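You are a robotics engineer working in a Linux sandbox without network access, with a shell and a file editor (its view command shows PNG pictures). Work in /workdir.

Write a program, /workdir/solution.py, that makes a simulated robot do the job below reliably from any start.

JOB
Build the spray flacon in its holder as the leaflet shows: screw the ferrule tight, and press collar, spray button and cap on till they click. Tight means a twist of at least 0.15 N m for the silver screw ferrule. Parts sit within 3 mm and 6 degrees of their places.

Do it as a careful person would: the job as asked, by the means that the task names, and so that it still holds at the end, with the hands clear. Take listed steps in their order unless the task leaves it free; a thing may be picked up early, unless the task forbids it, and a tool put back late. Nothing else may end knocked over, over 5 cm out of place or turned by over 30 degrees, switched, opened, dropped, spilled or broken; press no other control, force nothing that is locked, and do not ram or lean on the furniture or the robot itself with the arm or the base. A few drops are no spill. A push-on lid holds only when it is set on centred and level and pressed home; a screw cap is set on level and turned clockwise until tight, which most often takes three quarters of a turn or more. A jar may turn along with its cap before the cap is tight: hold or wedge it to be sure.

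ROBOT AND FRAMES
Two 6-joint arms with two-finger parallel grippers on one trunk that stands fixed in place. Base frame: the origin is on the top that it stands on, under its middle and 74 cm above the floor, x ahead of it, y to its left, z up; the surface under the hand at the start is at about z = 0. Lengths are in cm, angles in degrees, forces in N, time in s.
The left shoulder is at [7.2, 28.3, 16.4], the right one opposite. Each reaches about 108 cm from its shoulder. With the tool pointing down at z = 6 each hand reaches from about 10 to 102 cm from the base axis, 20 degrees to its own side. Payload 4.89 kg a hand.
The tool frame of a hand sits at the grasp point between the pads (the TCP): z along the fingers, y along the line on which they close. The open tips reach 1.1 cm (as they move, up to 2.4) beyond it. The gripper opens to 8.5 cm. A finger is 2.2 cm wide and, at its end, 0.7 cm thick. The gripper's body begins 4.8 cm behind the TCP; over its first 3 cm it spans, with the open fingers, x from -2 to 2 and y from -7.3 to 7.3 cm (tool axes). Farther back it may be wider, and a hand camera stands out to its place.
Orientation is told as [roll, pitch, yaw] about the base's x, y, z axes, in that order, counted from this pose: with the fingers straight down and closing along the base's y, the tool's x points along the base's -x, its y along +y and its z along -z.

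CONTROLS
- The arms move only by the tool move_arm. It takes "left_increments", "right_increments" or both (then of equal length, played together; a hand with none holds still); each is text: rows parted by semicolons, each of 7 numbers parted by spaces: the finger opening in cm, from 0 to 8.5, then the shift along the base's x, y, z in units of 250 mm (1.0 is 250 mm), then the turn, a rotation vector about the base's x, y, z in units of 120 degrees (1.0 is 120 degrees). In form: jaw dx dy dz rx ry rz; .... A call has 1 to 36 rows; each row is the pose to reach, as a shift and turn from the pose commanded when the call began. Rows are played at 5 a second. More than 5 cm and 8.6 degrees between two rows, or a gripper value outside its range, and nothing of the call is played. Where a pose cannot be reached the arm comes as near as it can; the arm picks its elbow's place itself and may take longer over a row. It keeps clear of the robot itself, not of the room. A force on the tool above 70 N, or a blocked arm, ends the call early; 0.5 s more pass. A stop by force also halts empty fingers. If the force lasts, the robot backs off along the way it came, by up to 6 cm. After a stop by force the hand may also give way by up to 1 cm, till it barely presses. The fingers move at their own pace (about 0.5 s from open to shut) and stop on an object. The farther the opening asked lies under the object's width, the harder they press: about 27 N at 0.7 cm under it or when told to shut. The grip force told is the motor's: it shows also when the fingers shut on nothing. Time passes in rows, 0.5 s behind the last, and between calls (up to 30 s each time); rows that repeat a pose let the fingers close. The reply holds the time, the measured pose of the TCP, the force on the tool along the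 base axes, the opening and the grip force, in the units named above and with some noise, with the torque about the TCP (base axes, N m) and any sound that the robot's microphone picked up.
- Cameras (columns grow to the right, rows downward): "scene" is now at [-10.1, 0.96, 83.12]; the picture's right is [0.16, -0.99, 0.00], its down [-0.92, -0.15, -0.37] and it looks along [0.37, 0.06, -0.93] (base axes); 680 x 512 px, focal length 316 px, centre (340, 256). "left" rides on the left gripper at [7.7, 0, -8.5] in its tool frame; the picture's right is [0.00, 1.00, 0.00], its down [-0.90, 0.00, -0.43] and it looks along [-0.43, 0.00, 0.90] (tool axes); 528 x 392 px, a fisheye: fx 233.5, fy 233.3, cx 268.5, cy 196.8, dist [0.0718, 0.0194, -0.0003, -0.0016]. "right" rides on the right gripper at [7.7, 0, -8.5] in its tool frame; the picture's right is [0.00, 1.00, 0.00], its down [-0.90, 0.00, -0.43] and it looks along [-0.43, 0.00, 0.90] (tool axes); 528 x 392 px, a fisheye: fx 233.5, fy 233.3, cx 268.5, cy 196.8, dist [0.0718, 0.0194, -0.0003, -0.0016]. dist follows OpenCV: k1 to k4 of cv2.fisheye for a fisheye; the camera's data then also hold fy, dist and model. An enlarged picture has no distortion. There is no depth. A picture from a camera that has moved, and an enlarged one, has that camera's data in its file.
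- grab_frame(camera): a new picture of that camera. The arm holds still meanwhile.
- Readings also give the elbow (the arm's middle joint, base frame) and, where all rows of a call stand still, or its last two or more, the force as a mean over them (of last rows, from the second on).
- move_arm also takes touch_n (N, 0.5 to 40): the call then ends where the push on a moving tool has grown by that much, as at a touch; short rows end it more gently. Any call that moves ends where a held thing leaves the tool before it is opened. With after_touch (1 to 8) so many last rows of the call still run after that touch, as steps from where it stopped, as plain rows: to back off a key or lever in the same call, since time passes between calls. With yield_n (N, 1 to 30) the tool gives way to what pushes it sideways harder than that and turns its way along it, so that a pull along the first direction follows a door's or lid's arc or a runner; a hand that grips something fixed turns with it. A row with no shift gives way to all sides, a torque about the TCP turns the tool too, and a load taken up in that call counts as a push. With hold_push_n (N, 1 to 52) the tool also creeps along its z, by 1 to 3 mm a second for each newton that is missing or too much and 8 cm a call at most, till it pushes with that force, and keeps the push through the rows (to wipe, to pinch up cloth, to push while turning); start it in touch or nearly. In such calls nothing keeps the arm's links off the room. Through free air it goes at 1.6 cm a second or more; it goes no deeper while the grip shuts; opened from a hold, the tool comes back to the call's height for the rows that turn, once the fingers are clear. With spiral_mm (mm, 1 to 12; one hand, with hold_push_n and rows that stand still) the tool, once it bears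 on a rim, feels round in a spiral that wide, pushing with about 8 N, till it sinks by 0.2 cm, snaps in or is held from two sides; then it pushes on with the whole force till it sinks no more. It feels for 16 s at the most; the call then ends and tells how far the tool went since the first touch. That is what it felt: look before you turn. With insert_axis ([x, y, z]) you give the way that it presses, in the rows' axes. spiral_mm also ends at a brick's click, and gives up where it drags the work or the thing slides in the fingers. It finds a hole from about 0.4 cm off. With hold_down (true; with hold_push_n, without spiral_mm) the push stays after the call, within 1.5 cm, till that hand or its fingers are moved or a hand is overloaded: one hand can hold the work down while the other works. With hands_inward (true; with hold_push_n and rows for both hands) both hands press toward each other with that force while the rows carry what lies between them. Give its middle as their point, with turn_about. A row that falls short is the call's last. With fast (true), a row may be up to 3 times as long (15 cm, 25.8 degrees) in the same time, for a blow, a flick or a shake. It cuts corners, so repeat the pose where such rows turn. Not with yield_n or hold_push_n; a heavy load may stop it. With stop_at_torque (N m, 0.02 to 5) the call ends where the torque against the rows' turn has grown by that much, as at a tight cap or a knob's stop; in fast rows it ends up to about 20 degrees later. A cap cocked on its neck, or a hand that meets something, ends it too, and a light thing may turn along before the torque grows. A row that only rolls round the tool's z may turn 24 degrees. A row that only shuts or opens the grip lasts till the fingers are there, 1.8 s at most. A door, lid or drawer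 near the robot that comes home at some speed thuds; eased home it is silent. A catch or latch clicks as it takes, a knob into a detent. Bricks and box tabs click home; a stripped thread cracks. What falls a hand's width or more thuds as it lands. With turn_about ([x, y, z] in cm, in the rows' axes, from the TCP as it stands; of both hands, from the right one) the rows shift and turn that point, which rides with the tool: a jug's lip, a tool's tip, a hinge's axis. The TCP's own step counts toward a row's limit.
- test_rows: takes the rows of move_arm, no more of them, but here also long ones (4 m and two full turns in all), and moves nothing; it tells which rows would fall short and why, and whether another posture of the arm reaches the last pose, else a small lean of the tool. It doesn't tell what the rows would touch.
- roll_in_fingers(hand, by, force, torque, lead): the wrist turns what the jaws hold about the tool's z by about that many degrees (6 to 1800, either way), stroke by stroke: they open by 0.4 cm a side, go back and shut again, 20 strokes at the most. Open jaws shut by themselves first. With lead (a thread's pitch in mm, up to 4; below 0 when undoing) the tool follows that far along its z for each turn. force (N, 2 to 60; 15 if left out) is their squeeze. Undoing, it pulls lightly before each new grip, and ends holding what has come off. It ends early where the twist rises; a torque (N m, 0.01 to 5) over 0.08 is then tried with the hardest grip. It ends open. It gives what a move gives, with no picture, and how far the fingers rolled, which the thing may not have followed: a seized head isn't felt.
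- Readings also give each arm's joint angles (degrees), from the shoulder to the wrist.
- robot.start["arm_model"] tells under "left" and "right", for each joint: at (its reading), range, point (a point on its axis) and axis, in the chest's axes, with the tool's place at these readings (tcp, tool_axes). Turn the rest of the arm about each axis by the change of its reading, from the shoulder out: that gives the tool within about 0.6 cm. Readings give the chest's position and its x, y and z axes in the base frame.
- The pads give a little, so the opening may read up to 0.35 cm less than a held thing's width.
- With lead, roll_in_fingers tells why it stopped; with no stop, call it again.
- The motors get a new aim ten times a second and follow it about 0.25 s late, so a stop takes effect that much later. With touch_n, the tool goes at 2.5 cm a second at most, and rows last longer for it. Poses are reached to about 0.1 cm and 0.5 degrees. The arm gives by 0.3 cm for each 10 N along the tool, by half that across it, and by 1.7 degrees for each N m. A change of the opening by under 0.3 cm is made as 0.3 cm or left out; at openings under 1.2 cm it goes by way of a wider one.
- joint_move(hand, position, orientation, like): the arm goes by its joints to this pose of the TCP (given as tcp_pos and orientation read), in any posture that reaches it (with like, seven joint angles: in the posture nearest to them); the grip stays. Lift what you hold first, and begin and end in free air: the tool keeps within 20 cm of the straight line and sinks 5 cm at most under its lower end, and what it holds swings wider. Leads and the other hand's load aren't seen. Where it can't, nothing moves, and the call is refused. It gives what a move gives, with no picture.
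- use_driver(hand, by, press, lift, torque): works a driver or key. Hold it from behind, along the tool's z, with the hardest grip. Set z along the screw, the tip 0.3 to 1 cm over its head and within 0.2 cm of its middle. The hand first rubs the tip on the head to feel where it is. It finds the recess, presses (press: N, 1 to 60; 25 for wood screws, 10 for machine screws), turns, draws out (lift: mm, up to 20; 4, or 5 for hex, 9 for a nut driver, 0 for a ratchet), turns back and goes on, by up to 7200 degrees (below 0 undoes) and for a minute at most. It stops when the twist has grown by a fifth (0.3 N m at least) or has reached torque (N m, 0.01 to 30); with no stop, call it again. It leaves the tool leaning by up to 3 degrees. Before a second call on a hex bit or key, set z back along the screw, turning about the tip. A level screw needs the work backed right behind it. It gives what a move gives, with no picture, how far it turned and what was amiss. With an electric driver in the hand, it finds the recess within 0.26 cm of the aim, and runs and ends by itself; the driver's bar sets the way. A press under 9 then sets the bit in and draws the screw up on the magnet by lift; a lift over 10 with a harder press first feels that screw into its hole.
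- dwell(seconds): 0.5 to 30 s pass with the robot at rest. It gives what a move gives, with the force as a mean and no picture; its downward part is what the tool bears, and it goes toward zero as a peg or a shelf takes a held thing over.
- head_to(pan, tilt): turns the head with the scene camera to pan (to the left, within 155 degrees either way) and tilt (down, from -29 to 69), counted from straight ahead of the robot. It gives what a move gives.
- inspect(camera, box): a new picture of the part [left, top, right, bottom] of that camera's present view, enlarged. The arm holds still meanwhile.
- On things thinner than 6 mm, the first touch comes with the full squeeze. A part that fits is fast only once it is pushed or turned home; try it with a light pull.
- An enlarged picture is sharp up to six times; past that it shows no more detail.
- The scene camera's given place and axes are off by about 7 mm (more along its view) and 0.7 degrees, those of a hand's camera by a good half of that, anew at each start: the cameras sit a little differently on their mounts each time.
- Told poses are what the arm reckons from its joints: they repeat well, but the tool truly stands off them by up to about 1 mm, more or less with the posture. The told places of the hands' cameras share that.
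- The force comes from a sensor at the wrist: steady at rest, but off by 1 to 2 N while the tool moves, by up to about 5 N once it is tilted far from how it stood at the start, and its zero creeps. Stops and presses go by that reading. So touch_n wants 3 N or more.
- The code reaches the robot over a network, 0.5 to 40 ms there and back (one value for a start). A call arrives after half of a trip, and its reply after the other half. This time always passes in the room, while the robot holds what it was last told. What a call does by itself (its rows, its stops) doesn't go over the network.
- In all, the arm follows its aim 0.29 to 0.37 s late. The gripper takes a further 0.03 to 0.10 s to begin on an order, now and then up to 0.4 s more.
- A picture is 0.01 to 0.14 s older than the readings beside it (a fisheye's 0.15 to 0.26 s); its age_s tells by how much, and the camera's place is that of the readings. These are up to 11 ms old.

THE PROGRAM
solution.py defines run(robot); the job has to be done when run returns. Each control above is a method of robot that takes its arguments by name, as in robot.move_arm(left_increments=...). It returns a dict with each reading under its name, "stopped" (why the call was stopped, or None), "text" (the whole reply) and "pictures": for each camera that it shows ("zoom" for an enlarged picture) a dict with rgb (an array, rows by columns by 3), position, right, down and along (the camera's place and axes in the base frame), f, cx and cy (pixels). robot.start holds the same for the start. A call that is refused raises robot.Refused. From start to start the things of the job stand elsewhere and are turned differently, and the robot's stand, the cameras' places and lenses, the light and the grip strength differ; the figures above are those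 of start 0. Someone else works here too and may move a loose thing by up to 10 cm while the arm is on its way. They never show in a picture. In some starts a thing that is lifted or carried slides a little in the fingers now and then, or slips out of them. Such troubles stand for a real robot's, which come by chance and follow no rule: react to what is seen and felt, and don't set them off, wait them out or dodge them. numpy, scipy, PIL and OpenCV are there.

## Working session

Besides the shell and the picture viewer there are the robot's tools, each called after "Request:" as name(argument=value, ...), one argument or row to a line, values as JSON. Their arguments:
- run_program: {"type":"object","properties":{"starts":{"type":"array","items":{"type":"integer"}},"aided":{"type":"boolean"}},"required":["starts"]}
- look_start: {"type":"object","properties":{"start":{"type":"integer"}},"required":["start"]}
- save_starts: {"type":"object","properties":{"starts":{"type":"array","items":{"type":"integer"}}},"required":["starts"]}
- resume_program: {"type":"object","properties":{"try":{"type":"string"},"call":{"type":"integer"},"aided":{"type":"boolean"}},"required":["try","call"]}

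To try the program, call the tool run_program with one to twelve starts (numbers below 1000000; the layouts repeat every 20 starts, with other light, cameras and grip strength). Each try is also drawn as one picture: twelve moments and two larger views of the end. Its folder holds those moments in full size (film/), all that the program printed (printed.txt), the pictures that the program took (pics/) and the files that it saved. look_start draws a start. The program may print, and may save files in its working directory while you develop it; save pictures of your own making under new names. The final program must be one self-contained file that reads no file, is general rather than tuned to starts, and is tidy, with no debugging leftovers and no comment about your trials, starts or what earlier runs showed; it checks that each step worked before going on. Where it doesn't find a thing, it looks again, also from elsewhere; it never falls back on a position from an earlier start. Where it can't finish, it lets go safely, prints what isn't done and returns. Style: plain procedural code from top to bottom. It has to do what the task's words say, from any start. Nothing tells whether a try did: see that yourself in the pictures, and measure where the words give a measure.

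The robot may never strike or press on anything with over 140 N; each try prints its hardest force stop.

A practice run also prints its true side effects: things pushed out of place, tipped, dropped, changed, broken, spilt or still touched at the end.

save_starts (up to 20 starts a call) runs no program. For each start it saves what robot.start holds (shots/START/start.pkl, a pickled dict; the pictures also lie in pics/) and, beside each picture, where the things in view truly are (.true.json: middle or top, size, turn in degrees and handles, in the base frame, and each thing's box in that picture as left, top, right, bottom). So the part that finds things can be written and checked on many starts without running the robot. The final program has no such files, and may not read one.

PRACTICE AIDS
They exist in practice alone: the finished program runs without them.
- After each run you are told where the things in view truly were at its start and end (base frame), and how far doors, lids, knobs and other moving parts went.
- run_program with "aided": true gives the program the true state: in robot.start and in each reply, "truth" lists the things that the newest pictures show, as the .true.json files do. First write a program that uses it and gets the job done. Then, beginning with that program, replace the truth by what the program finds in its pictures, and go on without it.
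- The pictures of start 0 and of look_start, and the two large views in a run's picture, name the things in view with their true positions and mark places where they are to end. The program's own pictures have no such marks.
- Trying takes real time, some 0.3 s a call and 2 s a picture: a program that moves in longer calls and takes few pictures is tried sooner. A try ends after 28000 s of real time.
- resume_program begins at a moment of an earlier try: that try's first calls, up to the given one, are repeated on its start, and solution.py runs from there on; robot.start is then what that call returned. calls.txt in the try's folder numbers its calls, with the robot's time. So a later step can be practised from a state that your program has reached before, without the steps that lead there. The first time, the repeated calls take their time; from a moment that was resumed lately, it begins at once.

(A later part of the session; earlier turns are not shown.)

```bash
cd /workdir && ls && wc -l src/*.py && cat src/a_head.py src/b_geom.py
```

```text
build.sh
dev
mont.py
pics
runs
shots
showtruth.py
solution.py
src
start0
   63 src/a_head.py
   92 src/b_geom.py
  141 src/c_vision.py
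  109 src/d_detect.py
  264 src/e_motion.py
  144 src/f_find.py
  261 src/g_pick.py
  247 src/h_build.py
 1321 total
"""Builds the spray flacon in its holder. Lengths are in cm, angles in degrees, forces in N."""
import cv2
import numpy as np
from scipy.ndimage import distance_transform_edt, map_coordinates
from scipy.optimize import least_squares
from scipy.spatial.transform import Rotation

# Every thing is a stack of prisms: (bottom, top, half length, half width, corner radius, solid).
SHAPES = {
    'holder': [(0, .8, 6.13, 4.54, .1, 1), (.8, 2.35, 3.8, 3., .8, 1), (.8, 2.35, 2.83, 2.03, .1, 0)],
    'stand': [(0, .35, 2.4, 2.4, 2.4, 1), (.35, 7.75, .8, .8, .8, 1)],
    'sleeve': [(0, 3.55, 2.75, 1.95, .3, 1), (.4, 3.55, 2.43, 1.63, .05, 0)],
    'flacon': [(0, 7.25, 2.4, 1.6, .3, 1), (7.25, 9, .88, .88, .88, 1), (7.25, 9, .68, .68, .68, 0)],
    'plate': [(0, 1., 2.68, 1.9, .3, 1), (1., 1.2, 2.74, 1.94, .05, 1), (0, .84, 2.45, 1.65, .1, 0),
              (1., 1.2, 1.04, 1.04, 1.04, 0)],
    'insert': [(0, .9, .65, .65, .65, 1), (.9, 1.5, .91, .91, .91, 1), (0, 1.4, .425, .425, .425, 0)],
    'pump': [(0, 5.6, .12, .12, .12, 1), (5.6, 8.2, .4, .4, .4, 1), (8.2, 8.8, .92, .92, .92, 1),
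             (8.8, 9.5, .4, .4, .4, 1), (9.5, 10.3, .2, .2, .2, 1)],
    'ferrule': [(0, 2.45, 1.2, 1.2, 1.2, 1), (2.45, 2.6, 1.09, 1.09, 1.09, 1), (0, 2.6, .45, .45, .45, 0)],
    'collar': [(0, .35, 1.8, 1.8, 1.8, 1), (.35, 3.02, 1.47, 1.47, 1.47, 1), (0, 3.1, 1.25, 1.25, 1.25, 0)],
    'button': [(0, 1.32, .69, .69, .69, 1)],
    'cap': [(0, 5., 1.95, 1.95, 1.95, 1), (5., 5.2, 1.75, 1.75, 1.75, 1), (0, 4.6, 1.5, 1.5, 1.5, 0)],
    'arm base': [(0, 23, 7.6, 7.6, 7.6, 1)],
    'mast': [(0, 4.7, 5.2, 5.2, 5.2, 1), (4.7, 9.4, 6.8, 2.4, .5, 1)],
    'finger': [(0, 4, 1.15, .45, .05, 1)],
}
# Colour ranges against the table's colour: (less green, warmer, brighter), as logarithms.
GREY = ((.055, .2), (-.1, .12), (-2.5, 2))
GOLD = ((-.6, .04), (.13, 2), (-3, 2))
COLOURS = {
    'holder': [GREY], 'stand': [GREY], 'pump': [GREY], 'ferrule': [GREY], 'button': [GREY],
    'sleeve': [((.22, 2), (.03, .6), (-4, .2))],
    'flacon': [((.022, .16), (-.03, .2), (-.8, 1))],
    'plate': [GOLD, ((0, .2), (-.1, .2), (.3, 2))],
    'collar': [GOLD],
    'insert': [((-.2, .4), (-2, -.14), (-3, 2))],
    'cap': [((.04, .26), (.15, .8), (-2.5, .3))],
}

# The leaflet's order, with each part's seat (height of its foot) and the fingertips' height on it.
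ORDER = ['sleeve', 'flacon', 'plate', 'insert', 'pump', 'ferrule', 'collar', 'button', 'cap']
SEATS = {'sleeve': .8, 'flacon': 1.2, 'plate': 7.5, 'insert': 9.3, 'pump': 2.6, 'ferrule': 9.1,
         'collar': 8.7, 'button': 12.2, 'cap': 9.2}
TIPS = {'sleeve': 1.9, 'flacon': 4.5, 'plate': .25, 'insert': .85, 'pump': 8.15, 'ferrule': .9,
        'collar': .5, 'button': .45, 'cap': 2.6}
CLICKING = ('collar', 'button', 'cap')
PUMP_FOOT = .6
CATCHES = {'ferrule': .45, 'collar': .2, 'button': .2, 'cap': .2}
THREAD_ANGLE = 720
TIGHT = .22
STIFFNESS = 24

DOWN = np.diag([-1., 1., -1.])
SHOULDER = 13.3
CAMERA = np.array([7.7, 0, -8.5])
SIDE = {'right': 1, 'left': -1}
PARKING = [(20, 34), (50, 32), (80, 32), (110, 38), (135, 50)]
SURVEY = [(46, -18), (28, -18), (28, 18), (46, 18)]
WIDER_SURVEY = [(36, 0), (20, 8), (20, -8), (22, 24), (38, 36), (52, 26), (52, 0), (52, -26), (38, -36), (22, -24)]

STATE = {}    # the robot, its last reply, the working hand and what that holds
ARMS = {}     # for each hand: its aim, its camera and the holder as it sees it
THINGS = {}   # name: (name, middle, rotation) of everything whose place is known


# ---------------------------------------------------------------- geometry

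def turn(axis, angle):
    return Rotation.from_euler(axis, angle, degrees=True).as_matrix()


def spin(vector):
    return Rotation.from_rotvec(vector, degrees=True).as_matrix()


def wrap(angle, period=360):
    return (angle + period / 2) % period - period / 2


def length(name):
    return max(prism[1] for prism in SHAPES[name])


def radius(name):
    return max(np.hypot(a - c, b - c) + c for _, _, a, b, c, _ in SHAPES[name])


def is_round(name):
    return SHAPES[name][0][2] == SHAPES[name][0][3]


def outline(a, b, corner, step):
    """Points and outward normals round a rectangle with rounded corners."""
    points, normals = [], []
    for k, (sx, sy) in enumerate(((1, 1), (-1, 1), (-1, -1), (1, -1))):
        hub = np.array([sx * (a - corner), sy * (b - corner)])
        n = max(1, round(corner * 1.57 / step), 5 * (a == corner))
        for angle in np.radians(90 * (k + (np.arange(n) + .5) / n)):
            normals.append(np.array([np.cos(angle), np.sin(angle)]))
            points.append(hub + corner * normals[-1])
        out = np.round([-np.sin(k * np.pi / 2), np.cos(k * np.pi / 2)])
        side = 2 * abs(hub[k % 2])
        n = round(side / step)
        for s in (np.arange(n) + .5) / max(n, 1) * side:
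            normals.append(out)
            points.append(hub + corner * out + s * np.array([-out[1], out[0]]))
    return np.array(points), np.array(normals)


def inside(thing, points):
    """Which of the points lie in the material of a thing (name, middle, rotation)."""
    name, middle, rotation = thing
    x, y, z = np.moveaxis((points - middle) @ rotation, -1, 0)
    x, y, z = abs(x), abs(y), z + length(name) / 2
    filled = np.zeros(z.shape, bool)
    for low, high, a, b, corner, solid in SHAPES[name]:
        slack = -.03 if solid else .03
        dx, dy = x - a + corner, y - b + corner
        within = np.hypot(np.maximum(dx, 0), np.maximum(dy, 0)) < corner + slack
        if solid:
            filled |= within & (z > low - slack) & (z < high + slack)
        else:
            filled &= ~(within & (z > low - slack) & (z < high + .15))
    return filled


OUTLINES = {}


def edges(thing, eye, others=()):
    """Points and tangents of the edges of a thing that can be seen from the eye."""
    name, middle, rotation = thing
    step = radius(name) / 9
    eye_local = (eye - middle) @ rotation
    rows = []
    for prism in SHAPES[name]:
        low, high, a, b, corner, solid = prism
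        if (name, prism) not in OUTLINES:
            OUTLINES[name, prism] = outline(a, b, corner, step)
        xy, out = OUTLINES[name, prism]
        for z in (low, high):
            rows.append(np.c_[xy, np.full(len(xy), z), -out[:, 1], out[:, 0], np.zeros(len(xy))])
        facing = ((eye_local[:2] - xy) * out).sum(1)
        for i in np.flatnonzero(facing * np.roll(facing, 1) < 0) if solid else ():
            limb = xy[i] + (xy[i - 1] - xy[i]) * facing[i] / (facing[i] - facing[i - 1])
            if a != b:
                limb = xy[i] if abs(out[i]).min() > .01 else xy[i - 1]
            rows += [[[*limb, z, 0, 0, 1]] for z in np.arange(low + step / 2, high, 1.5 * step)]
    rows = np.vstack(rows)
    points = (rows[:, :3] - [0, 0, length(name) / 2]) @ rotation.T + middle
    sight = eye - points
    sight /= np.linalg.norm(sight, axis=1)[:, None]
    rays = points[:, None] + sight[:, None] * np.geomspace(.08, 9, 30)[:, None]
    seen = ~np.any([inside(t, rays).any(1) for t in (thing, *others)], axis=0)
    return points[seen], rows[seen, 3:] @ rotation.T
```

```bash
cd /workdir && cat src/c_vision.py src/d_detect.py
```

```text
# ---------------------------------------------------------------- pictures

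def make_view(picture, mount):
    """An enlarged picture with what is derived from it; mount corrects the told camera place."""
    view = {'rgb': picture['rgb'], 'f': picture['f'], 'bend': {},
            'centre': np.array([picture['cx'], picture['cy']]) - .5,
            'told': (np.array(picture['position'], float),
                     np.c_[picture['right'], picture['down'], picture['along']])}
    view['root'] = np.sqrt(picture['rgb'].astype(np.float32) + 10)
    return remount(view, mount)


def remount(view, mount):
    position, axes = view['told']
    view['eye'], view['axes'] = position + axes @ mount[:3], axes @ spin(mount[3:])
    return view


def project(view, points):
    local = (points - view['eye']) @ view['axes']
    return view['centre'] + view['f'] * local[..., :2] / np.maximum(local[..., 2:], .1)


def scale(view, point):
    """Pixels to the centimetre at a point."""
    return view['f'] / max((point - view['eye']) @ view['axes'][:, 2], 1)


def in_picture(view, pixels, margin=0):
    size = np.array(view['rgb'].shape[1::-1])
    return np.all((pixels >= margin) & (pixels <= size - 1 - margin), axis=-1)


def lookup(view, image, pixels):
    """The image's values at the pixels, zero outside the picture."""
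    valid = in_picture(view, pixels)
    index = np.where(valid[..., None], np.rint(pixels), 0).astype(int)
    return image[index[..., 1], index[..., 0]] * valid


def normals(view, points, tangents):
    along = project(view, points + .01 * tangents) - project(view, points)
    along /= np.linalg.norm(along, axis=1)[:, None] + 1e-9
    return np.c_[along[:, 1], -along[:, 0]]


def bend_map(view, blur):
    """Edge direction as a complex number of twice its angle, with a length near 1 on clear edges."""
    blur = max(.8, round(blur * 2) / 2)
    if blur not in view['bend']:
        soft = cv2.GaussianBlur(view['root'], (0, 0), blur)
        g = (cv2.Sobel(soft, cv2.CV_32F, 1, 0) + 1j * cv2.Sobel(soft, cv2.CV_32F, 0, 1)) * blur / 8
        view['bend'][blur] = (g * g).sum(2) / ((abs(g) ** 2).sum(2) + .15 ** 2)
    return view['bend'][blur]


def search(view, thing, reach, yaws=(0,), others=()):
    """Slides and turns a thing over the table to where its edges fit the picture best."""
    name, middle, rotation = thing
    step = max(reach / 7, .7 / scale(view, middle))
    field = bend_map(view, .6 * step * scale(view, middle))
    grid = np.arange(-reach, reach + 1e-6, step)
    shifts = np.stack(np.meshgrid(grid, grid), -1).reshape(-1, 2)
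    shifts -= shifts.mean(0)
    best = -1, thing
    for yaw in yaws:
        turned = turn('z', yaw) @ rotation
        points, tangents = edges((name, middle, turned), view['eye'], others)
        if len(points) < 8:
            continue
        pixels = project(view, points)
        slopes = np.stack([project(view, points + d) - pixels for d in np.eye(3)[:2]])
        direction = (normals(view, points, tangents) @ [1, -1j]) ** 2
        scores = (lookup(view, field, pixels + np.tensordot(shifts, slopes, 1)) * direction).real.mean(1)
        if scores.max() > best[0]:
            best = scores.max(), (name, middle + [*shifts[scores.argmax()], 0], turned)
    return best


def edge_marks(view, points, tangents, reach):
    """For each model point the nearest strong edge across it: pixel, normal and weight."""
    pixels, across = project(view, points), normals(view, points, tangents)
    if 'soft' not in view:
        view['soft'] = cv2.GaussianBlur(view['root'], (0, 0), .8)
    s = np.arange(-reach - 1, reach + 1.01, .25)
    profile = 0
    for side in (-1.5, 0, 1.5):
        q = pixels[:, None] + s[:, None] * across[:, None] + side * across[:, None, ::-1] * [1, -1]
        q = q.astype(np.float32)
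        profile = profile + cv2.remap(view['soft'], q[..., 0], q[..., 1], cv2.INTER_LINEAR,
                                      borderMode=cv2.BORDER_REPLICATE) / 3
    slope = np.linalg.norm(profile[:, 8:] - profile[:, :-8], axis=2) / 2
    s = s[4:-4]
    peaks = slope * ((slope >= np.roll(slope, 1, 1)) & (slope >= np.roll(slope, -1, 1)))
    peaks[:, [0, -1]] = 0
    k = (peaks * np.exp(-(s / reach) ** 2)).argmax(1)
    strength = peaks[np.arange(len(k)), k] * in_picture(view, pixels, 3)
    return pixels + s[k, None] * across, across, strength ** 2 / (strength ** 2 + .15 ** 2)


def shifted(thing, change):
    name, middle, rotation = thing
    return name, middle + change[:3], spin(change[3:]) @ rotation


def misfit(view, points, marks):
    pixels, across, weight = marks
    return ((project(view, points) - pixels) * across).sum(1) * weight


def refine(view, thing, freedom, others=(), reach=.15):
    """Fits a thing to the picture's edges; each row of freedom is a shift and turn it may make."""
    freedom = np.array(freedom, float)
    pixels_per_cm = scale(view, thing[1])
    for part in (1, .6, .35):
        points, tangents = edges(thing, view['eye'], others)
        if len(points) < 8:
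            return 0, thing
        span = max(1.5, reach * part * pixels_per_cm)
        marks = edge_marks(view, points, tangents, span)

        def residuals(amounts):
            change = amounts @ freedom
            moved = (points - thing[1]) @ spin(change[3:]).T + thing[1] + change[:3]
            return np.r_[misfit(view, moved, marks), amounts]

        fit = least_squares(residuals, np.zeros(len(freedom)), loss='cauchy', f_scale=span / 3,
                            diff_step=1e-3, max_nfev=15)
        thing = shifted(thing, fit.x @ freedom)
    return edge_score(view, thing, others), thing


def edge_score(view, thing, others=()):
    points, tangents = edges(thing, view['eye'], others)
    if len(points) < 8:
        return 0
    field = bend_map(view, .025 * scale(view, thing[1]))
    direction = (normals(view, points, tangents) @ [1, -1j]) ** 2
    return float((lookup(view, field, project(view, points)) * direction).real.mean())


# ---------------------------------------------------------------- finding things

def tints(view):
    """Each pixel's colour against the table's, which is the commonest green in the picture."""
    if 'tints' not in view:
        red, green, blue = cv2.split(np.log(cv2.GaussianBlur(view['rgb'].astype(np.float32), (0, 0), 1.2) + 1))
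        values = np.dstack([(red + blue) / 2 - green, (red - blue) / 2, green])
        sample = values[::3, ::3].reshape(-1, 3)
        sample = sample[(sample[:, 0] < -.06) & (abs(sample[:, 1]) < .2)]
        table = np.array([-.12, 0, 5])
        for span in (1, .04, .025):
            near = sample[abs(sample[:, :2] - table[:2]).max(1) < span]
            if len(near) > 50:
                table = np.median(near, axis=0)
        view['tints'] = (values - table).astype(np.float32)
        less_green, warmer, brighter = cv2.split(view['tints'])
        view['table'] = (np.hypot(less_green / .045, warmer / .09) < 1) & (brighter > -1.1)
    return view['tints']


def coloured(view, name):
    values = tints(view)
    return np.any([cv2.inRange(values, *zip(*ranges)) for ranges in COLOURS[name]], axis=0)


def silhouette(view, things, grow=0.):
    """The pixels that the things cover, each grown by so many centimetres."""
    mask = np.zeros(view['rgb'].shape[:2], np.uint8)
    for name, middle, rotation in things:
        for low, high, a, b, corner, solid in SHAPES[name]:
            xy = outline(a + grow, b + grow, corner + grow, radius(name) / 3)[0]
            local = np.vstack([np.c_[xy, np.full(len(xy), z - length(name) / 2)] for z in (low - grow, high + grow)])
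            pixels = project(view, local @ rotation.T + middle)
            if solid and abs(pixels).max() < 3000:
                cv2.fillConvexPoly(mask, cv2.convexHull(np.rint(pixels).astype(np.int32)), 1)
    return mask > 0


def table_grid(step):
    x, y = np.meshgrid(np.arange(-10, 75, step), np.arange(-65, 65, step), indexing='ij')
    return np.dstack([x, y, 0 * x])


def quality(view, thing, covered):
    """How well edges, colour and the bare table round it agree with a thing: 0 to 1."""
    body = silhouette(view, [thing])
    around = silhouette(view, [thing], 1.) & ~silhouette(view, [thing], .35) & ~covered
    if (body & ~covered).sum() < max(20, .5 * body.sum()) or not around.any():
        return 0
    colour = coloured(view, thing[0])[body & ~covered].mean()
    return edge_score(view, thing) * min(1, colour / .5) * min(1, view['table'][around].mean() / .65)


def flat_freedom(thing):
    """Sliding on the table, and turning on it where that changes the look."""
    symmetric = is_round(thing[0]) and abs(thing[2][2, 2]) > .99
    return np.diag([1, 1, 0, 0, 0, 20])[[0, 1] if symmetric else [0, 1, 5]]


def detect(view, name, rest, others, count=3):
    """The likeliest places of a thing in a picture as (quality, thing); rest is its height and rotation."""
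    height, rotation = rest
    covered = silhouette(view, others, .3)
    grid = table_grid(.25)
    pixels = project(view, grid + [0, 0, .3 if name in ('stand', 'holder') else height])
    size = 4 * min(radius(name), 4)
    own = lookup(view, coloured(view, name) & ~covered, pixels).astype(np.float32)
    clutter = lookup(view, ~view['table'] & ~covered, pixels).astype(np.float32)
    response = cv2.GaussianBlur(own, (0, 0), size / 2) - cv2.GaussianBlur(clutter, (0, 0), 1.5 * size + 2)
    response *= in_picture(view, pixels, 4)
    upright = abs(rotation[2, 2]) > .99
    yaws = [0] if upright and is_round(name) else np.arange(0, 180 if upright else 360, 12)
    found = []
    for _ in range(count):
        peak = np.unravel_index(response.argmax(), response.shape)
        if response[peak] < .06:
            break
        response[np.linalg.norm(grid - grid[peak], axis=2) < radius(name) + .8] = 0
        thing = name, grid[peak] + [0, 0, height], rotation
        thing = search(view, thing, .5 * radius(name) + .4, yaws)[1]
        thing = search(view, thing, .35, np.arange(-8, 9, 4) if len(yaws) > 1 else [0])[1]
        thing = refine(view, thing, flat_freedom(thing))[1]
        found.append((quality(view, thing, covered), thing))
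    return sorted(found, key=lambda item: -item[0])


def usual_rest(name):
    return (1.95, turn('y', -90)) if name == 'cap' else (length(name) / 2, np.eye(3))


def fit_mount(views, thing, mount, others):
    """The camera's mounting error and the place of a fixed thing, from several pictures of it."""
    for reach in (.5, .3, .2, .12, .08, .06):
        marked = []
        for view in views:
            points, tangents = edges(thing, remount(view, mount)['eye'], others)
            marks = edge_marks(view, points, tangents, max(1.5, reach * scale(view, thing[1])))
            marked.append((view, points - thing[1], marks))

        def residuals(x):
            rows = [misfit(remount(view, x[:6]), points @ turn('z', x[8]).T + thing[1] + [x[6], x[7], 0], marks)
                    for view, points, marks in marked]
            return np.concatenate(rows + [x[:6]])

        fit = least_squares(residuals, np.r_[mount, 0, 0, 0], loss='cauchy', f_scale=6 * reach, max_nfev=20)
        mount, thing = fit.x[:6], shifted(thing, np.r_[fit.x[6:8], 0, 0, 0, fit.x[8]])
    return np.mean([edge_score(remount(view, mount), thing, others) for view in views]), mount, thing
```

```bash
cd /workdir && cat src/e_motion.py src/f_find.py
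```

```text
# ---------------------------------------------------------------- moving
# A pose is (x, y, z, yaw, pitch) of the working hand; pitch 0 points the fingers straight down.

def arm():
    return ARMS[STATE['hand']]


def other_hand():
    return 'left' if STATE['hand'] == 'right' else 'right'


def reading(name):
    return np.array(STATE['reply'][STATE['hand'] + '_' + name], float)


def frame(pose):
    return np.array(pose[:3], float), turn('ZY', pose[3:]) @ DOWN


def measured():
    return reading('tcp_pos'), turn('xyz', reading('orientation')) @ DOWN


def raised(pose, by):
    return np.add(pose, [0, 0, by, 0, 0])


def at_height(pose, z):
    return raised(pose, z - pose[2])


def adopt_measured_pose():
    joints = reading('joint angles')
    roughly = SIDE[STATE['hand']] * (joints[0] - joints[6])
    _, pitch, yaw = reading('orientation')
    pitch = next((p for p in (0, -30, 60) if abs(pitch - p) < 3), pitch)
    arm().update(pose=np.r_[reading('tcp_pos'), roughly + wrap(yaw - roughly), pitch], aim=measured(), checks=0)


def trim_aim():
    """Draws the reckoned aim towards where the hand has come to rest in free air."""
    arm()['checks'] += 1
    gain = max(.3, 1 / arm()['checks'])
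    (position, rotation), (goal, turned) = measured(), arm()['aim']
    twist = Rotation.from_matrix(rotation @ turned.T).as_rotvec(degrees=True)
    arm()['aim'] = goal + gain * (position - goal), spin(gain * twist) @ turned


def waypoints(path, step, swing):
    poses = [arm()['pose']]
    for goal in path:
        change = goal - poses[-1]
        count = int(np.ceil(max(np.linalg.norm(change[:3]) / step, np.linalg.norm(change[3:]) / swing) - 1e-6))
        poses += [poses[-1] + change * (k + 1) / count for k in range(count)]
    return poses[1:]


def increments(poses):
    position, rotation = arm()['aim']
    rows = []
    for goal, turned in map(frame, poses):
        twist = Rotation.from_matrix(turned @ rotation.T).as_rotvec(degrees=True)
        rows.append(' '.join('%.5f' % v for v in (arm()['jaw'], *(goal - position) / 25, *twist / 120)))
    return {STATE['hand'] + '_increments': '; '.join(rows)}


def reachable(path):
    poses = waypoints(path, 12, 30) or [arm()['pose']]
    return 'fall short' not in STATE['robot'].test_rows(**increments(poses[-36:]))['text']


def move(path=(), jaw=None, hold=0, step=4.5, swing=8., **options):
    """Moves the working hand through the poses; True if it got to the last one unhindered."""
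    if jaw is not None:
        arm()['jaw'] = float(np.clip(jaw, 0, 8.5))
    poses = waypoints(path, step, swing)
    poses += (poses[-1:] or [arm()['pose']]) * hold
    for first in range(0, len(poses), 36):
        chunk, before = poses[first:first + 36], arm()['pose']
        reply = STATE['reply'] = STATE['robot'].move_arm(**increments(chunk), **options)
        STATE['clicked'] |= 'heard: snap' in reply['text'] or 'heard: click' in reply['text']
        arm()['pose'], arm()['aim'] = chunk[-1], frame(chunk[-1])
        (position, rotation), (goal, turned) = measured(), arm()['aim']
        astray = np.linalg.norm(position - goal) > .25 or abs(rotation - turned).max() > .03
        if reply['stopped'] or astray or 'hold_push_n' in options:
            adopt_measured_pose()
            if 'touch_n' in options and np.allclose(np.delete(chunk[-1] - before, 2), 0):
                arm()['pose'] = at_height(before, position[2])
                arm()['aim'] = frame(arm()['pose'])
            return False
    return True


def glide(path, **options):
    """A move through free air that ends at rest."""
    if not move(path, hold=2, **options):
        return False
    trim_aim()
    return True


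def look(point, half):
    """An enlarged picture round a point, so many pixels of the camera's own picture to each side."""
    position, rotation = measured()
    axes, lens = arm()['camera']
    x, y, z = ((point - position) @ rotation - CAMERA) @ axes
    aside = np.hypot(x, y) + 1e-6
    pixel = [lens['cx'], lens['cy']] + lens['f'] * np.arctan2(aside, z) * np.array([x, y]) / aside
    corner = np.clip(pixel - half, 0, np.array(lens['rgb'].shape[1::-1]) - 2 * half)
    box = [int(v) for v in (*corner, *corner + 2 * half)]
    picture = STATE['robot'].inspect(camera=STATE['hand'], box=box)['pictures']['zoom']
    arm()['offsets'].append(picture['position'] - position - rotation @ CAMERA)
    picture = dict(picture, position=picture['position'] - np.median(arm()['offsets'], axis=0))
    return make_view(picture, arm()['mount'])


def tip_reach(width):
    """How far the fingertips stand out beyond the tool's point at an opening."""
    return np.sqrt(5.715 ** 2 - (width / 2 - .6) ** 2) - 3.315


def fingers():
    """The two fingers as things, for what they hide."""
    position, rotation = measured()
    width = float(reading('grip_width'))
    return [('finger', position + rotation @ [0, side * (width / 2 + .4), tip_reach(width) - 2], rotation)
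            for side in (-1, 1)]


# ---------------------------------------------------------------- keeping clear

def heading(hand, point):
    """The direction in which the arm stretches when its wrist is over a point."""
    x, y = np.subtract(point[:2], ARMS[hand]['base'])
    return np.degrees(np.arctan2(y, x) - SIDE[hand] * np.arcsin(min(1, SHOULDER / np.hypot(x, y))))


def within_wrist(hand, point, yaw):
    """The yaw, give or take whole turns, that the wrist can reach over a point, or None."""
    offset = wrap(yaw - heading(hand, point))
    return heading(hand, point) + offset if abs(offset) < 166 else None


def hand_balls(hand, pose, jaw):
    """Balls (x, y, z, radius) that cover fingers, gripper, camera, wrist and the forearm's end."""
    tip, y = tip_reach(jaw), jaw / 2
    half = [(x, y + out, tip - back, r) for x in (-.65, .65)
            for out, back, r in ((.4, .45, .45), (.55, 1.5, .6), (.7, 2.6, .7), (1.2, 3.8, .9), (2.2, 5, 1.1))]
    half += [(0, 5.6, -6.5, 1.3), (0, 5.2, -8.5, 1.3), (0, 2.8, -6.6, 1.9)]
    balls = np.array(half + [(x, -y, z, r) for x, y, z, r in half]
                     + [(0, 0, z, 4) for z in (-10.5, -14, -18)] + [(7.7, 0, -9.5, 2.3), (5, 0, -12, 2)])
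    position, rotation = frame(pose)
    balls[:, :3] = balls[:, :3] @ rotation.T + position
    wrist = position - 24.2 * rotation[:, 2]
    forward, leftward, _ = turn('z', heading(hand, wrist)).T
    link = np.cross(rotation[:, 2], leftward)
    knuckle = wrist - 10 * link / np.linalg.norm(link)
    forearm = knuckle - SHOULDER * SIDE[hand] * leftward
    links = [wrist, knuckle, (knuckle + forearm) / 2, forearm, forearm - 8 * forward + [0, 0, 2]]
    return np.vstack([balls, np.c_[links, np.full(len(links), 5.)]])


def surface(thing):
    name, middle, rotation = thing
    rings = [np.c_[xy, np.full(len(xy), z - length(name) / 2)]
             for low, high, a, b, corner, solid in SHAPES[name] if solid
             for xy in [outline(a, b, corner, .6)[0]] for z in np.linspace(low, high, int(high - low) + 2)]
    return np.vstack(rings) @ rotation.T + middle


def obstacles(leave_out=None):
    """Columns (x, y, height) of the known things, and of the clutter with sloping and upright sides."""
    known = [surface(thing) for name, thing in THINGS.items() if name != leave_out]
    return [np.vstack(STATE['own body'] + known), *STATE['clutter']]


def gap(balls, columns):
    """The least distance between the balls and the columns."""
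    near = columns[np.all((columns[:, :2] > balls[:, :2].min(0) - 8) & (columns[:, :2] < balls[:, :2].max(0) + 8), 1)]
    if not len(near):
        return 8
    apart = balls[:, None, :3] - near
    apart[..., 2] = np.maximum(apart[..., 2], 0)
    return (np.linalg.norm(apart, axis=2) - balls[:, 3:]).min()


def crowding(balls, columns):
    """Zero with room all round, and growing as the balls come near or into things."""
    return sum(weight * max(0, 1.2 - gap(balls, c)) for weight, c in zip((3, 1.5, .3), columns))


def map_clutter(views):
    """Marks whatever is neither bare table nor a known thing, as high as the pictures allow."""
    grid = table_grid(1.)
    heights = np.full(grid.shape[:2], 27.)
    pictured = np.zeros(grid.shape[:2], bool)
    for view in views:
        tints(view)
        free = cv2.medianBlur((view['table'] | silhouette(view, THINGS.values(), .4)).astype(np.uint8), 5)
        pictured |= in_picture(view, project(view, grid))
        for z in range(0, 27, 2):
            heights = np.where(lookup(view, free, project(view, grid + [0, 0, z])), np.minimum(heights, z), heights)
    heights *= pictured
    sloping = np.minimum(heights, 2.8 * distance_transform_edt(heights > 0))
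    STATE['clutter'] = [np.c_[grid[heights > 0][:, :2], h[heights > 0]] for h in (sloping, heights)]


def carried(pose):
    """The held part where it is when the hand is at a pose."""
    name, middle, rotation = STATE['held']
    position, turned = frame(pose)
    return name, position + turned @ middle, turned @ rotation


def route(goal):
    """The lowest path up, across and down to a pose that clears everything."""
    start, held = arm()['pose'], STATE['held']
    columns = obstacles()
    for height in np.arange(max(start[2], goal[2]), 33, 3):
        clear = True
        for share in np.linspace(0, 1, int(np.linalg.norm((goal - start) * [1, 1, 0, .15, .3]) / 3) + 2):
            pose = at_height(start + (goal - start) * share, height)
            balls = hand_balls(STATE['hand'], pose, arm()['jaw'])
            if held:
                load = surface(carried(pose))
                balls = np.vstack([balls, np.c_[load, np.zeros(len(load))][::4]])
            clear = clear and gap(balls, columns[0]) > 1.4 and gap(balls, columns[1]) > 1.4
        if clear:
            break
    else:
        height = max(start[2], goal[2], 33)
    return [at_height(start, height), at_height(goal, height), goal]


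def travel(goal, jaw=None):
    """Goes to a pose through free air and comes to rest there."""
    goal = np.array(goal, float)
    if jaw is not None:
        arm()['jaw'] = min(jaw, 8.5)
    if glide(route(goal)):
        return True
    return not STATE['reply']['stopped'] and np.linalg.norm(arm()['pose'] - goal) < 3 and glide([goal])


def parking_path():
    """The arc on which the working arm swings outwards and back, out of the other's way."""
    side = SIDE[STATE['hand']]
    return [np.r_[arm()['base'] + (turn('z', -side * angle) @ [reach, SHOULDER * side, 0])[:2], 40, -side * angle, 0]
            for angle, reach in PARKING]


def park():
    if not move([at_height(arm()['pose'], 40)] + parking_path()):
        raise RuntimeError('the %s arm cannot get out of the way' % STATE['hand'])


def switch_to(hand):
    if hand != STATE['hand']:
        park()
        THINGS['holder'] = ARMS[hand].get('holder', THINGS['holder'])
        STATE['hand'] = hand
        move(parking_path()[::-1])


# ---------------------------------------------------------------- looking round

def all_but(*names):
    return [thing for name, thing in THINGS.items() if name not in names]


def yaw_of(thing):
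    """The direction of a standing thing's long side, or that in which a lying thing's foot points."""
    rotation = thing[2]
    x, y, _ = rotation[:, 0] if abs(rotation[2, 2]) > .7 else -rotation[:, 2]
    return np.degrees(np.arctan2(y, x))


def upright(thing):
    return thing[2][2, 2] > .95


def overviews(places, height):
    """Pictures from above those of the places that the working hand can get to, one after the other."""
    for x, y in places:
        pose = np.array([x, y, height, 0, 0.])
        if reachable(route(pose)) and travel(pose, jaw=8.5):
            yield look(np.array([x - 2, y, 0]), 125)


def best_sighting(views, name):
    """Where the pictures agree best that a thing is, or None."""
    found = [item for view in views for item in detect(view, name, usual_rest(name), all_but(name))]
    found = [(score, thing) for score, thing in found if score > .42]

    def support(item):
        return item[0] + .15 * sum(s for s, t in found if np.linalg.norm(t[1] - item[1][1]) < 1.5)

    return max(found, key=support)[1] if found else None


def calibrate():
    """Measures the holder and the working hand's camera together, from four sides."""
    holder = THINGS['holder']
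    x, y = holder[1][:2]
    views = []
    for dx, dy, yaw in ((-2, -5, 0), (-2, 5, 0), (0, 0, 90), (0, 0, -90)):
        point = np.array([x + dx, y + dy, max(15, stack_top() + 6)])
        if not travel([*point, heading(STATE['hand'], point) + wrap(yaw - heading(STATE['hand'], point)), 0], 8.5):
            continue
        views.append(look(holder[1], 85))
    if len(views) < 3:
        raise RuntimeError('the holder cannot be reached')
    others = all_but('holder')
    starts = [search(view, holder, 1.5, others=others)[1][1] for view in views]
    holder = 'holder', np.mean(starts, axis=0), holder[2]
    score, mount, holder = fit_mount(views, holder, arm()['mount'], others)
    if score < .4:
        raise RuntimeError('the holder is not seen clearly')
    arm()['mount'] = mount
    arm()['holder'] = THINGS['holder'] = holder


def survey():
    """Finds the holder, the pump's stand and the loose parts, and maps everything else."""
    views = list(overviews(SURVEY, 36))
    for name in ('holder', 'sleeve', 'cap', 'plate', 'collar', 'insert', 'stand', 'flacon', 'ferrule', 'button'):
        thing = best_sighting(views, name)
        if thing is not None:
            THINGS[name] = thing
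        elif name in ('holder', 'stand'):
            search_for(name)
        if name == 'stand':
            THINGS['pump'] = pump_in_stand()
        if name == 'holder':
            map_clutter(views)
            calibrate()
            views = [remount(view, arm()['mount']) for view in views]
    map_clutter(views)
    switch_to(other_hand())
    calibrate()


def pump_in_stand():
    return 'pump', np.r_[THINGS['stand'][1][:2], PUMP_FOOT + length('pump') / 2], np.eye(3)


def search_for(name, near=None):
    """Looks for a thing whose place is not known: first round where it was, then everywhere."""
    THINGS.pop(name, None)
    places = SURVEY + WIDER_SURVEY
    if near is not None:
        places = [near[:2]] + sorted(places, key=lambda place: np.linalg.norm(place - near[:2]))
    for hand in (STATE['hand'], other_hand()):
        switch_to(hand)
        for view in overviews(places, 28):
            thing = best_sighting([view], name)
            if thing is not None:
                THINGS[name] = thing
                return
    raise RuntimeError('the %s is not to be found' % name)


def sight(view, name):
    """A part's exact place in a close picture: where it is expected, or elsewhere in it, or None."""
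    others = all_but(name) + fingers()
    if name == 'pump':
        stand = search(view, THINGS['stand'], 1., others=all_but('stand'))[1]
        THINGS['stand'] = refine(view, stand, flat_freedom(stand), all_but('stand'))[1]
        return refine(view, pump_in_stand(), flat_freedom(stand), all_but(name), reach=.08)[1]
    thing = THINGS[name]
    freedom = flat_freedom(thing)
    thing = search(view, thing, .8, (-6, -3, 0, 3, 6) if len(freedom) > 2 else (0,), others)[1]
    thing = refine(view, thing, freedom, others)[1]
    if quality(view, thing, silhouette(view, others, .3)) > .42:
        return thing
    found = detect(view, name, usual_rest(name), others)
    return found[0][1] if found and found[0][0] > .45 else None


def ring_harmonic(view, thing, radii, height, order, image):
    """The angle at which a pattern with so many repeats round a thing's axis peaks, and its strength."""
    name, middle, rotation = thing
    angles = np.radians(np.arange(0, 360, 3))
    ring = np.c_[np.cos(angles), np.sin(angles), 0 * angles]
    points = np.array([r * ring + [0, 0, height - length(name) / 2] for r in radii]) @ rotation.T + middle
    wave = (lookup(view, image, project(view, points)).mean(0) * np.exp(1j * order * angles)).mean()
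    return np.degrees(np.angle(wave)) / order, abs(wave)


def nozzle_direction(view, button):
    """The direction of the light nozzle on the button's side, or None if it faces away."""
    _, middle, _ = button
    towards = view['eye'] - middle
    angles = np.degrees(np.arctan2(towards[1], towards[0])) + np.arange(-75, 76)
    light = view['root'].min(2)

    def band(z, spread):
        around = np.radians(angles[:, None] + np.linspace(-spread, spread, 5))
        points = np.dstack([.7 * np.cos(around), .7 * np.sin(around), np.full(around.shape, z - .66)]) + middle
        return lookup(view, light, project(view, points)).mean(1)

    contrast = (band(.82, 7) + band(.95, 14) + band(1.06, 7)) / 3 - np.maximum(band(.4, 10), band(.55, 10))
    if contrast.max() < 1.:
        return None
    peak = (contrast > contrast.max() / 2) & (abs(angles - angles[contrast.argmax()]) < 30)
    return np.average(angles[peak], weights=contrast[peak])
```

```bash
cd /workdir && cat src/g_pick.py
```

```text
# ---------------------------------------------------------------- picking up

def grip_width(name, across=0):
    """The width between the pads; across is 0 or 180 for a flat part's narrow way, else its wide way."""
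    prism = max((p for p in SHAPES[name] if p[5] and p[1] > TIPS[name] + .1), key=lambda p: p[2])
    return 2 * (prism[3] if across % 180 == 0 else prism[2])


def grasp_pose(thing, yaw, width):
    name, middle, _ = thing
    tips = middle[2] - length(name) / 2 + TIPS[name] if upright(thing) else max(.3, middle[2] - 1.2)
    return np.array([middle[0], middle[1], tips + tip_reach(width), yaw, 0])


def grasps(hand, thing):
    """The ways to take a part from above as (cost, pose, width), cheapest first."""
    name = thing[0]
    columns = obstacles(name)
    if is_round(name) and upright(thing):
        ways = [(yaw, grip_width(name), 0) for yaw in range(0, 360, 15)]
    else:
        ways = [(yaw_of(thing) + across, grip_width(name, across), .8 * (across % 180 > 0))
                for across in ((0, 90, 180, 270) if upright(thing) else (0, 180))]
    stretch = np.linalg.norm(thing[1][:2] - ARMS[hand]['base'])
    options = []
    for yaw, width, cost in ways:
        yaw = within_wrist(hand, thing[1], yaw)
        if yaw is not None:
            pose = grasp_pose(thing, yaw, width)
            cost += crowding(hand_balls(hand, pose, width + 1.4), columns) + 2 * (not 24 < stretch < 84)
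            options.append((cost + abs(yaw - ARMS[hand]['pose'][3]) / 1000, pose, width))
    return sorted(options, key=lambda option: option[0])


def hover_over(pose, thing):
    return at_height(pose, max(pose[2] + 3, surface(thing)[:, 2].max() + 5.5))


def choose_grasp(thing):
    """The best grasp that an arm can reach; the other arm takes over where it does clearly better."""
    options = [(cost + .7 * (hand != STATE['hand']), hand, pose, width)
               for hand in ARMS for cost, pose, width in grasps(hand, thing)]
    options.sort(key=lambda option: option[0])
    for limit in (options[0][0] + 1, np.inf):
        for hand in dict.fromkeys(option[1] for option in options):
            for cost, _, pose, width in [o for o in options if o[1] == hand and o[0] < limit]:
                switch_to(hand)
                if reachable(route(hover_over(pose, thing)) + [pose]):
                    return pose, width
    raise RuntimeError('the %s is out of reach' % thing[0])


def approach(name):
    """Brings a hand over a part and measures the part from there; returns the grasp's pose and width."""
    for _ in range(6):
        if name not in THINGS:
            search_for(name)
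        expected = THINGS[name]
        pose, width = choose_grasp(expected)
        travel(hover_over(pose, expected), jaw=width + 1.4)
        thing = sight(look(expected[1], 110), name)
        if thing is None:
            search_for(name, expected[1])
            continue
        THINGS[name] = thing
        turned = 0 if is_round(name) and upright(thing) else wrap(yaw_of(thing) - yaw_of(expected), 180)
        if np.linalg.norm(thing[1] - expected[1]) < 1.2 and abs(turned) < 12:
            return grasp_pose(thing, pose[3] + turned, width), width
    raise RuntimeError('the %s cannot be made out' % name)


def holds(width):
    return abs(reading('grip_width') - width) < .4 and reading('grip_force') > 8


def close_look(thing):
    return look(thing[1], int(np.clip(20 * max(radius(thing[0]), length(thing[0]) / 2) + 25, 44, 120)))


def between_fingers(thing):
    """The part as a picture shows it between the open fingers, or None if it is not there."""
    score, seen = refine(close_look(thing), thing, flat_freedom(thing), all_but(thing[0], 'stand') + fingers())
    return seen if score > .3 and np.linalg.norm(seen[1] - thing[1]) < .35 else None


def close_on(thing, pose, width, back=(0, 0, 1)):
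    """Goes in to a grasp against the direction back and shuts the fingers; True if they hold the part."""
    away = np.r_[back, 0, 0]
    depth = np.max((surface(thing) - pose[:3]) @ back) + tip_reach(width) + .6
    glide([pose + away * depth])
    seen = move([pose], step=.5, hold=2, touch_n=6) and between_fingers(thing)
    if seen:
        move(jaw=0, hold=2)
        if holds(width):
            name, middle, rotation = seen
            position, turned = measured()
            STATE['held'] = name, (middle - position) @ turned * [1, 0, 1], turned.T @ rotation
            STATE['width'] = width
            del THINGS[name]
            return True
        move(jaw=width + 1.4, hold=2)
    move([pose + away * (depth + 2)])
    return False


def let_go(back=(0, 0, 1)):
    """Opens the fingers where the part stands and draws them clear of it."""
    thing = THINGS[STATE['held'][0]] = carried(arm()['pose'])
    STATE['held'] = None
    move(jaw=STATE['width'] + 1.4, hold=2)
    depth = np.max((surface(thing) - arm()['pose'][:3]) @ back) + 4.5
    glide([arm()['pose'] + np.r_[back, 0, 0] * depth])


def still_held():
    """False, with the part noted as lost, if it has left the fingers."""
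    if STATE['held'] and not holds(STATE['width']):
        STATE['lost_at'] = arm()['pose'][:3]
        STATE['held'] = None
    return STATE['held'] is not None


def pose_for(middle, yaw, pitch=0):
    """The hand's pose that brings the held part's middle to a point."""
    return np.r_[middle - frame([0, 0, 0, yaw, pitch])[1] @ STATE['held'][1], yaw, pitch]


def set_down(pose, back=(0, 0, 1)):
    """Lowers the held part till it stands on the table and lets go."""
    pose = raised(pose, -surface(carried(pose))[:, 2].min())
    if travel(raised(pose, 1)) and still_held():
        move([raised(pose, -.3)], step=.3, touch_n=4)
        let_go(back)


# ---------------------------------------------------------------- standing a lying part up

def tipping_ways(hand, thing, columns):
    """Ways to take a lying part aslant and stand it on its foot, as (cost, grasp, pose at the end)."""
    name, middle, rotation = thing
    width = grip_width(name)
    grip_point = middle + .15 * length(name) * rotation[:, 2]
    ways = []
    for across, pitch, after in ((0, -30, 60), (180, 60, -30)):
        yaw = within_wrist(hand, middle, yaw_of(thing) + across)
        if yaw is None:
            continue
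        grasp, end = [np.r_[point - (tip_reach(width) - 1.2) * frame([0, 0, 0, yaw, p])[1][:, 2], yaw, p]
                      for point, p in ((grip_point, pitch), (np.r_[middle[:2], .65 * length(name)], after))]
        ways.append((sum(crowding(hand_balls(hand, p, width + 1.4), columns) for p in (grasp, end)), grasp, end))
    return ways


def tipping_path(grasp, end):
    before, after = [p - np.r_[6 * frame(p)[1][:, 2], 0, 0] for p in (grasp, end)]
    return route(before) + [grasp, raised(grasp, 5), raised(end, 4), end, after, raised(after, 6)]


def roomy_places(thing):
    """The lying part at the places and headings where it can be tipped up, the best first."""
    name, middle, rotation = thing
    hand, columns = STATE['hand'], obstacles(name)
    places = []
    for x in range(22, 47, 6):
        for y in range(-30, 31, 6):
            if min(gap(np.array([[x, y, 0, 7.]]), c) for c in columns) < 0:
                continue
            for yaw in (0, 90, 180, 270):
                laid = name, np.array([x, y, middle[2]]), turn('z', heading(hand, (x, y)) + yaw - yaw_of(thing)) @ rotation
                stretch = abs(np.linalg.norm(laid[1][:2] - ARMS[hand]['base']) - 48)
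                places += [(cost + stretch / 100 + np.linalg.norm(laid[1] - middle) / 200, laid, grasp, end)
                           for cost, grasp, end in tipping_ways(hand, laid, columns) if cost < .1]
    return sorted(places, key=lambda place: place[0])


def foot_end_checked(thing):
    """The lying cap, turned end for end if the end that faces the camera is not the one assumed."""
    name, middle, rotation = thing
    pose = arm()['pose']
    travel(pose - np.r_[turn('z', pose[3]) @ [4, 0, 0], 0, 0])
    view = look(middle, 70)
    facing = np.sign((view['eye'] - middle) @ rotation[:, 2])
    tints(view)

    def brightness(radii):
        face = [[r * np.cos(a), r * np.sin(a), facing * length(name) / 2] for r in radii for a in range(25)]
        return np.median(lookup(view, view['tints'][..., 2], project(view, face @ rotation.T + middle)))

    open_end = brightness((.2, .5, .8)) < -1.15
    if open_end == (facing > 0):
        thing = name, middle, turn('z', 180) @ rotation
    return refine(view, thing, flat_freedom(thing), all_but(name))[1]


def stand_up(name, pose, width):
    """Tips the lying part under the hand onto its foot, or first lays it where there is room for that."""
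    thing = THINGS[name] = foot_end_checked(THINGS[name])
    for cost, grasp, end in sorted(tipping_ways(STATE['hand'], thing, obstacles(name)), key=lambda way: way[0]):
        path = tipping_path(grasp, end)
        if cost < .3 and reachable(path):
            travel(path[2], jaw=width + 1.4)
            if close_on(thing, grasp, width, -frame(grasp)[1][:, 2]):
                move([raised(grasp, 5), raised(end, 4)])
                if still_held():
                    set_down(end, -frame(end)[1][:, 2])
            move([raised(arm()['pose'], 6)])
            if name in THINGS and upright(THINGS[name]):
                THINGS[name] = name, np.r_[THINGS[name][1][:2], length(name) / 2], np.eye(3)
            return
    for _, laid, grasp, end in roomy_places(thing)[:25]:
        yaw = within_wrist(STATE['hand'], laid[1], pose[3] + yaw_of(laid) - yaw_of(thing))
        if yaw is not None and reachable(tipping_path(grasp, end)):
            travel(hover_over(pose, thing))
            if close_on(thing, pose, width):
                set_down(pose_for(laid[1], yaw))
            if name in THINGS:
                THINGS[name] = name, np.r_[THINGS[name][1][:2], thing[1][2]], turn('z', yaw_of(THINGS[name]) - yaw_of(thing)) @ thing[2]
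            return
    raise RuntimeError('there is no room to stand the %s up' % name)


def find_mark(name):
    """Sets the standing button's or cap's rotation by its nozzle or its flower."""
    start = arm()['pose']
    for turned in (0, 120, -120, 60, -60, 180):
        if turned:
            yaw = within_wrist(STATE['hand'], start, start[3] + turned)
            pose = np.r_[start[:3], yaw or 0, 0]
            while crowding(hand_balls(STATE['hand'], pose, arm()['jaw']), obstacles(name)) > 1 and pose[2] < 20:
                pose = raised(pose, 3)
            if yaw is None or not reachable(route(pose)):
                continue
            travel(pose)
        view = look(THINGS[name][1], 44)
        thing = name, THINGS[name][1], np.eye(3)
        thing = refine(view, thing, flat_freedom(thing), all_but(name))[1]
        if name == 'cap':
            angle = ring_harmonic(view, thing, (.6, .75, .9), length(name), 6, view['root'][..., 1])[0]
        else:
            angle = nozzle_direction(view, thing)
        if angle is not None:
            THINGS[name] = name, THINGS[name][1], turn('z', angle)
            return
    raise RuntimeError('the nozzle is not to be seen')


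def pick_up(name):
    """Takes a part from above, upright; False if this go did not end with it in the fingers."""
    pose, width = approach(name)
    if not upright(THINGS[name]):
        stand_up(name, pose, width)
        return False
    if name in ('button', 'cap'):
        find_mark(name)
        travel(hover_over(pose, THINGS[name]))
    if not close_on(THINGS[name], pose, width):
        return False
    move([raised(pose, 9 if name == 'pump' else 1.5)], step=2)
    return still_held()
```

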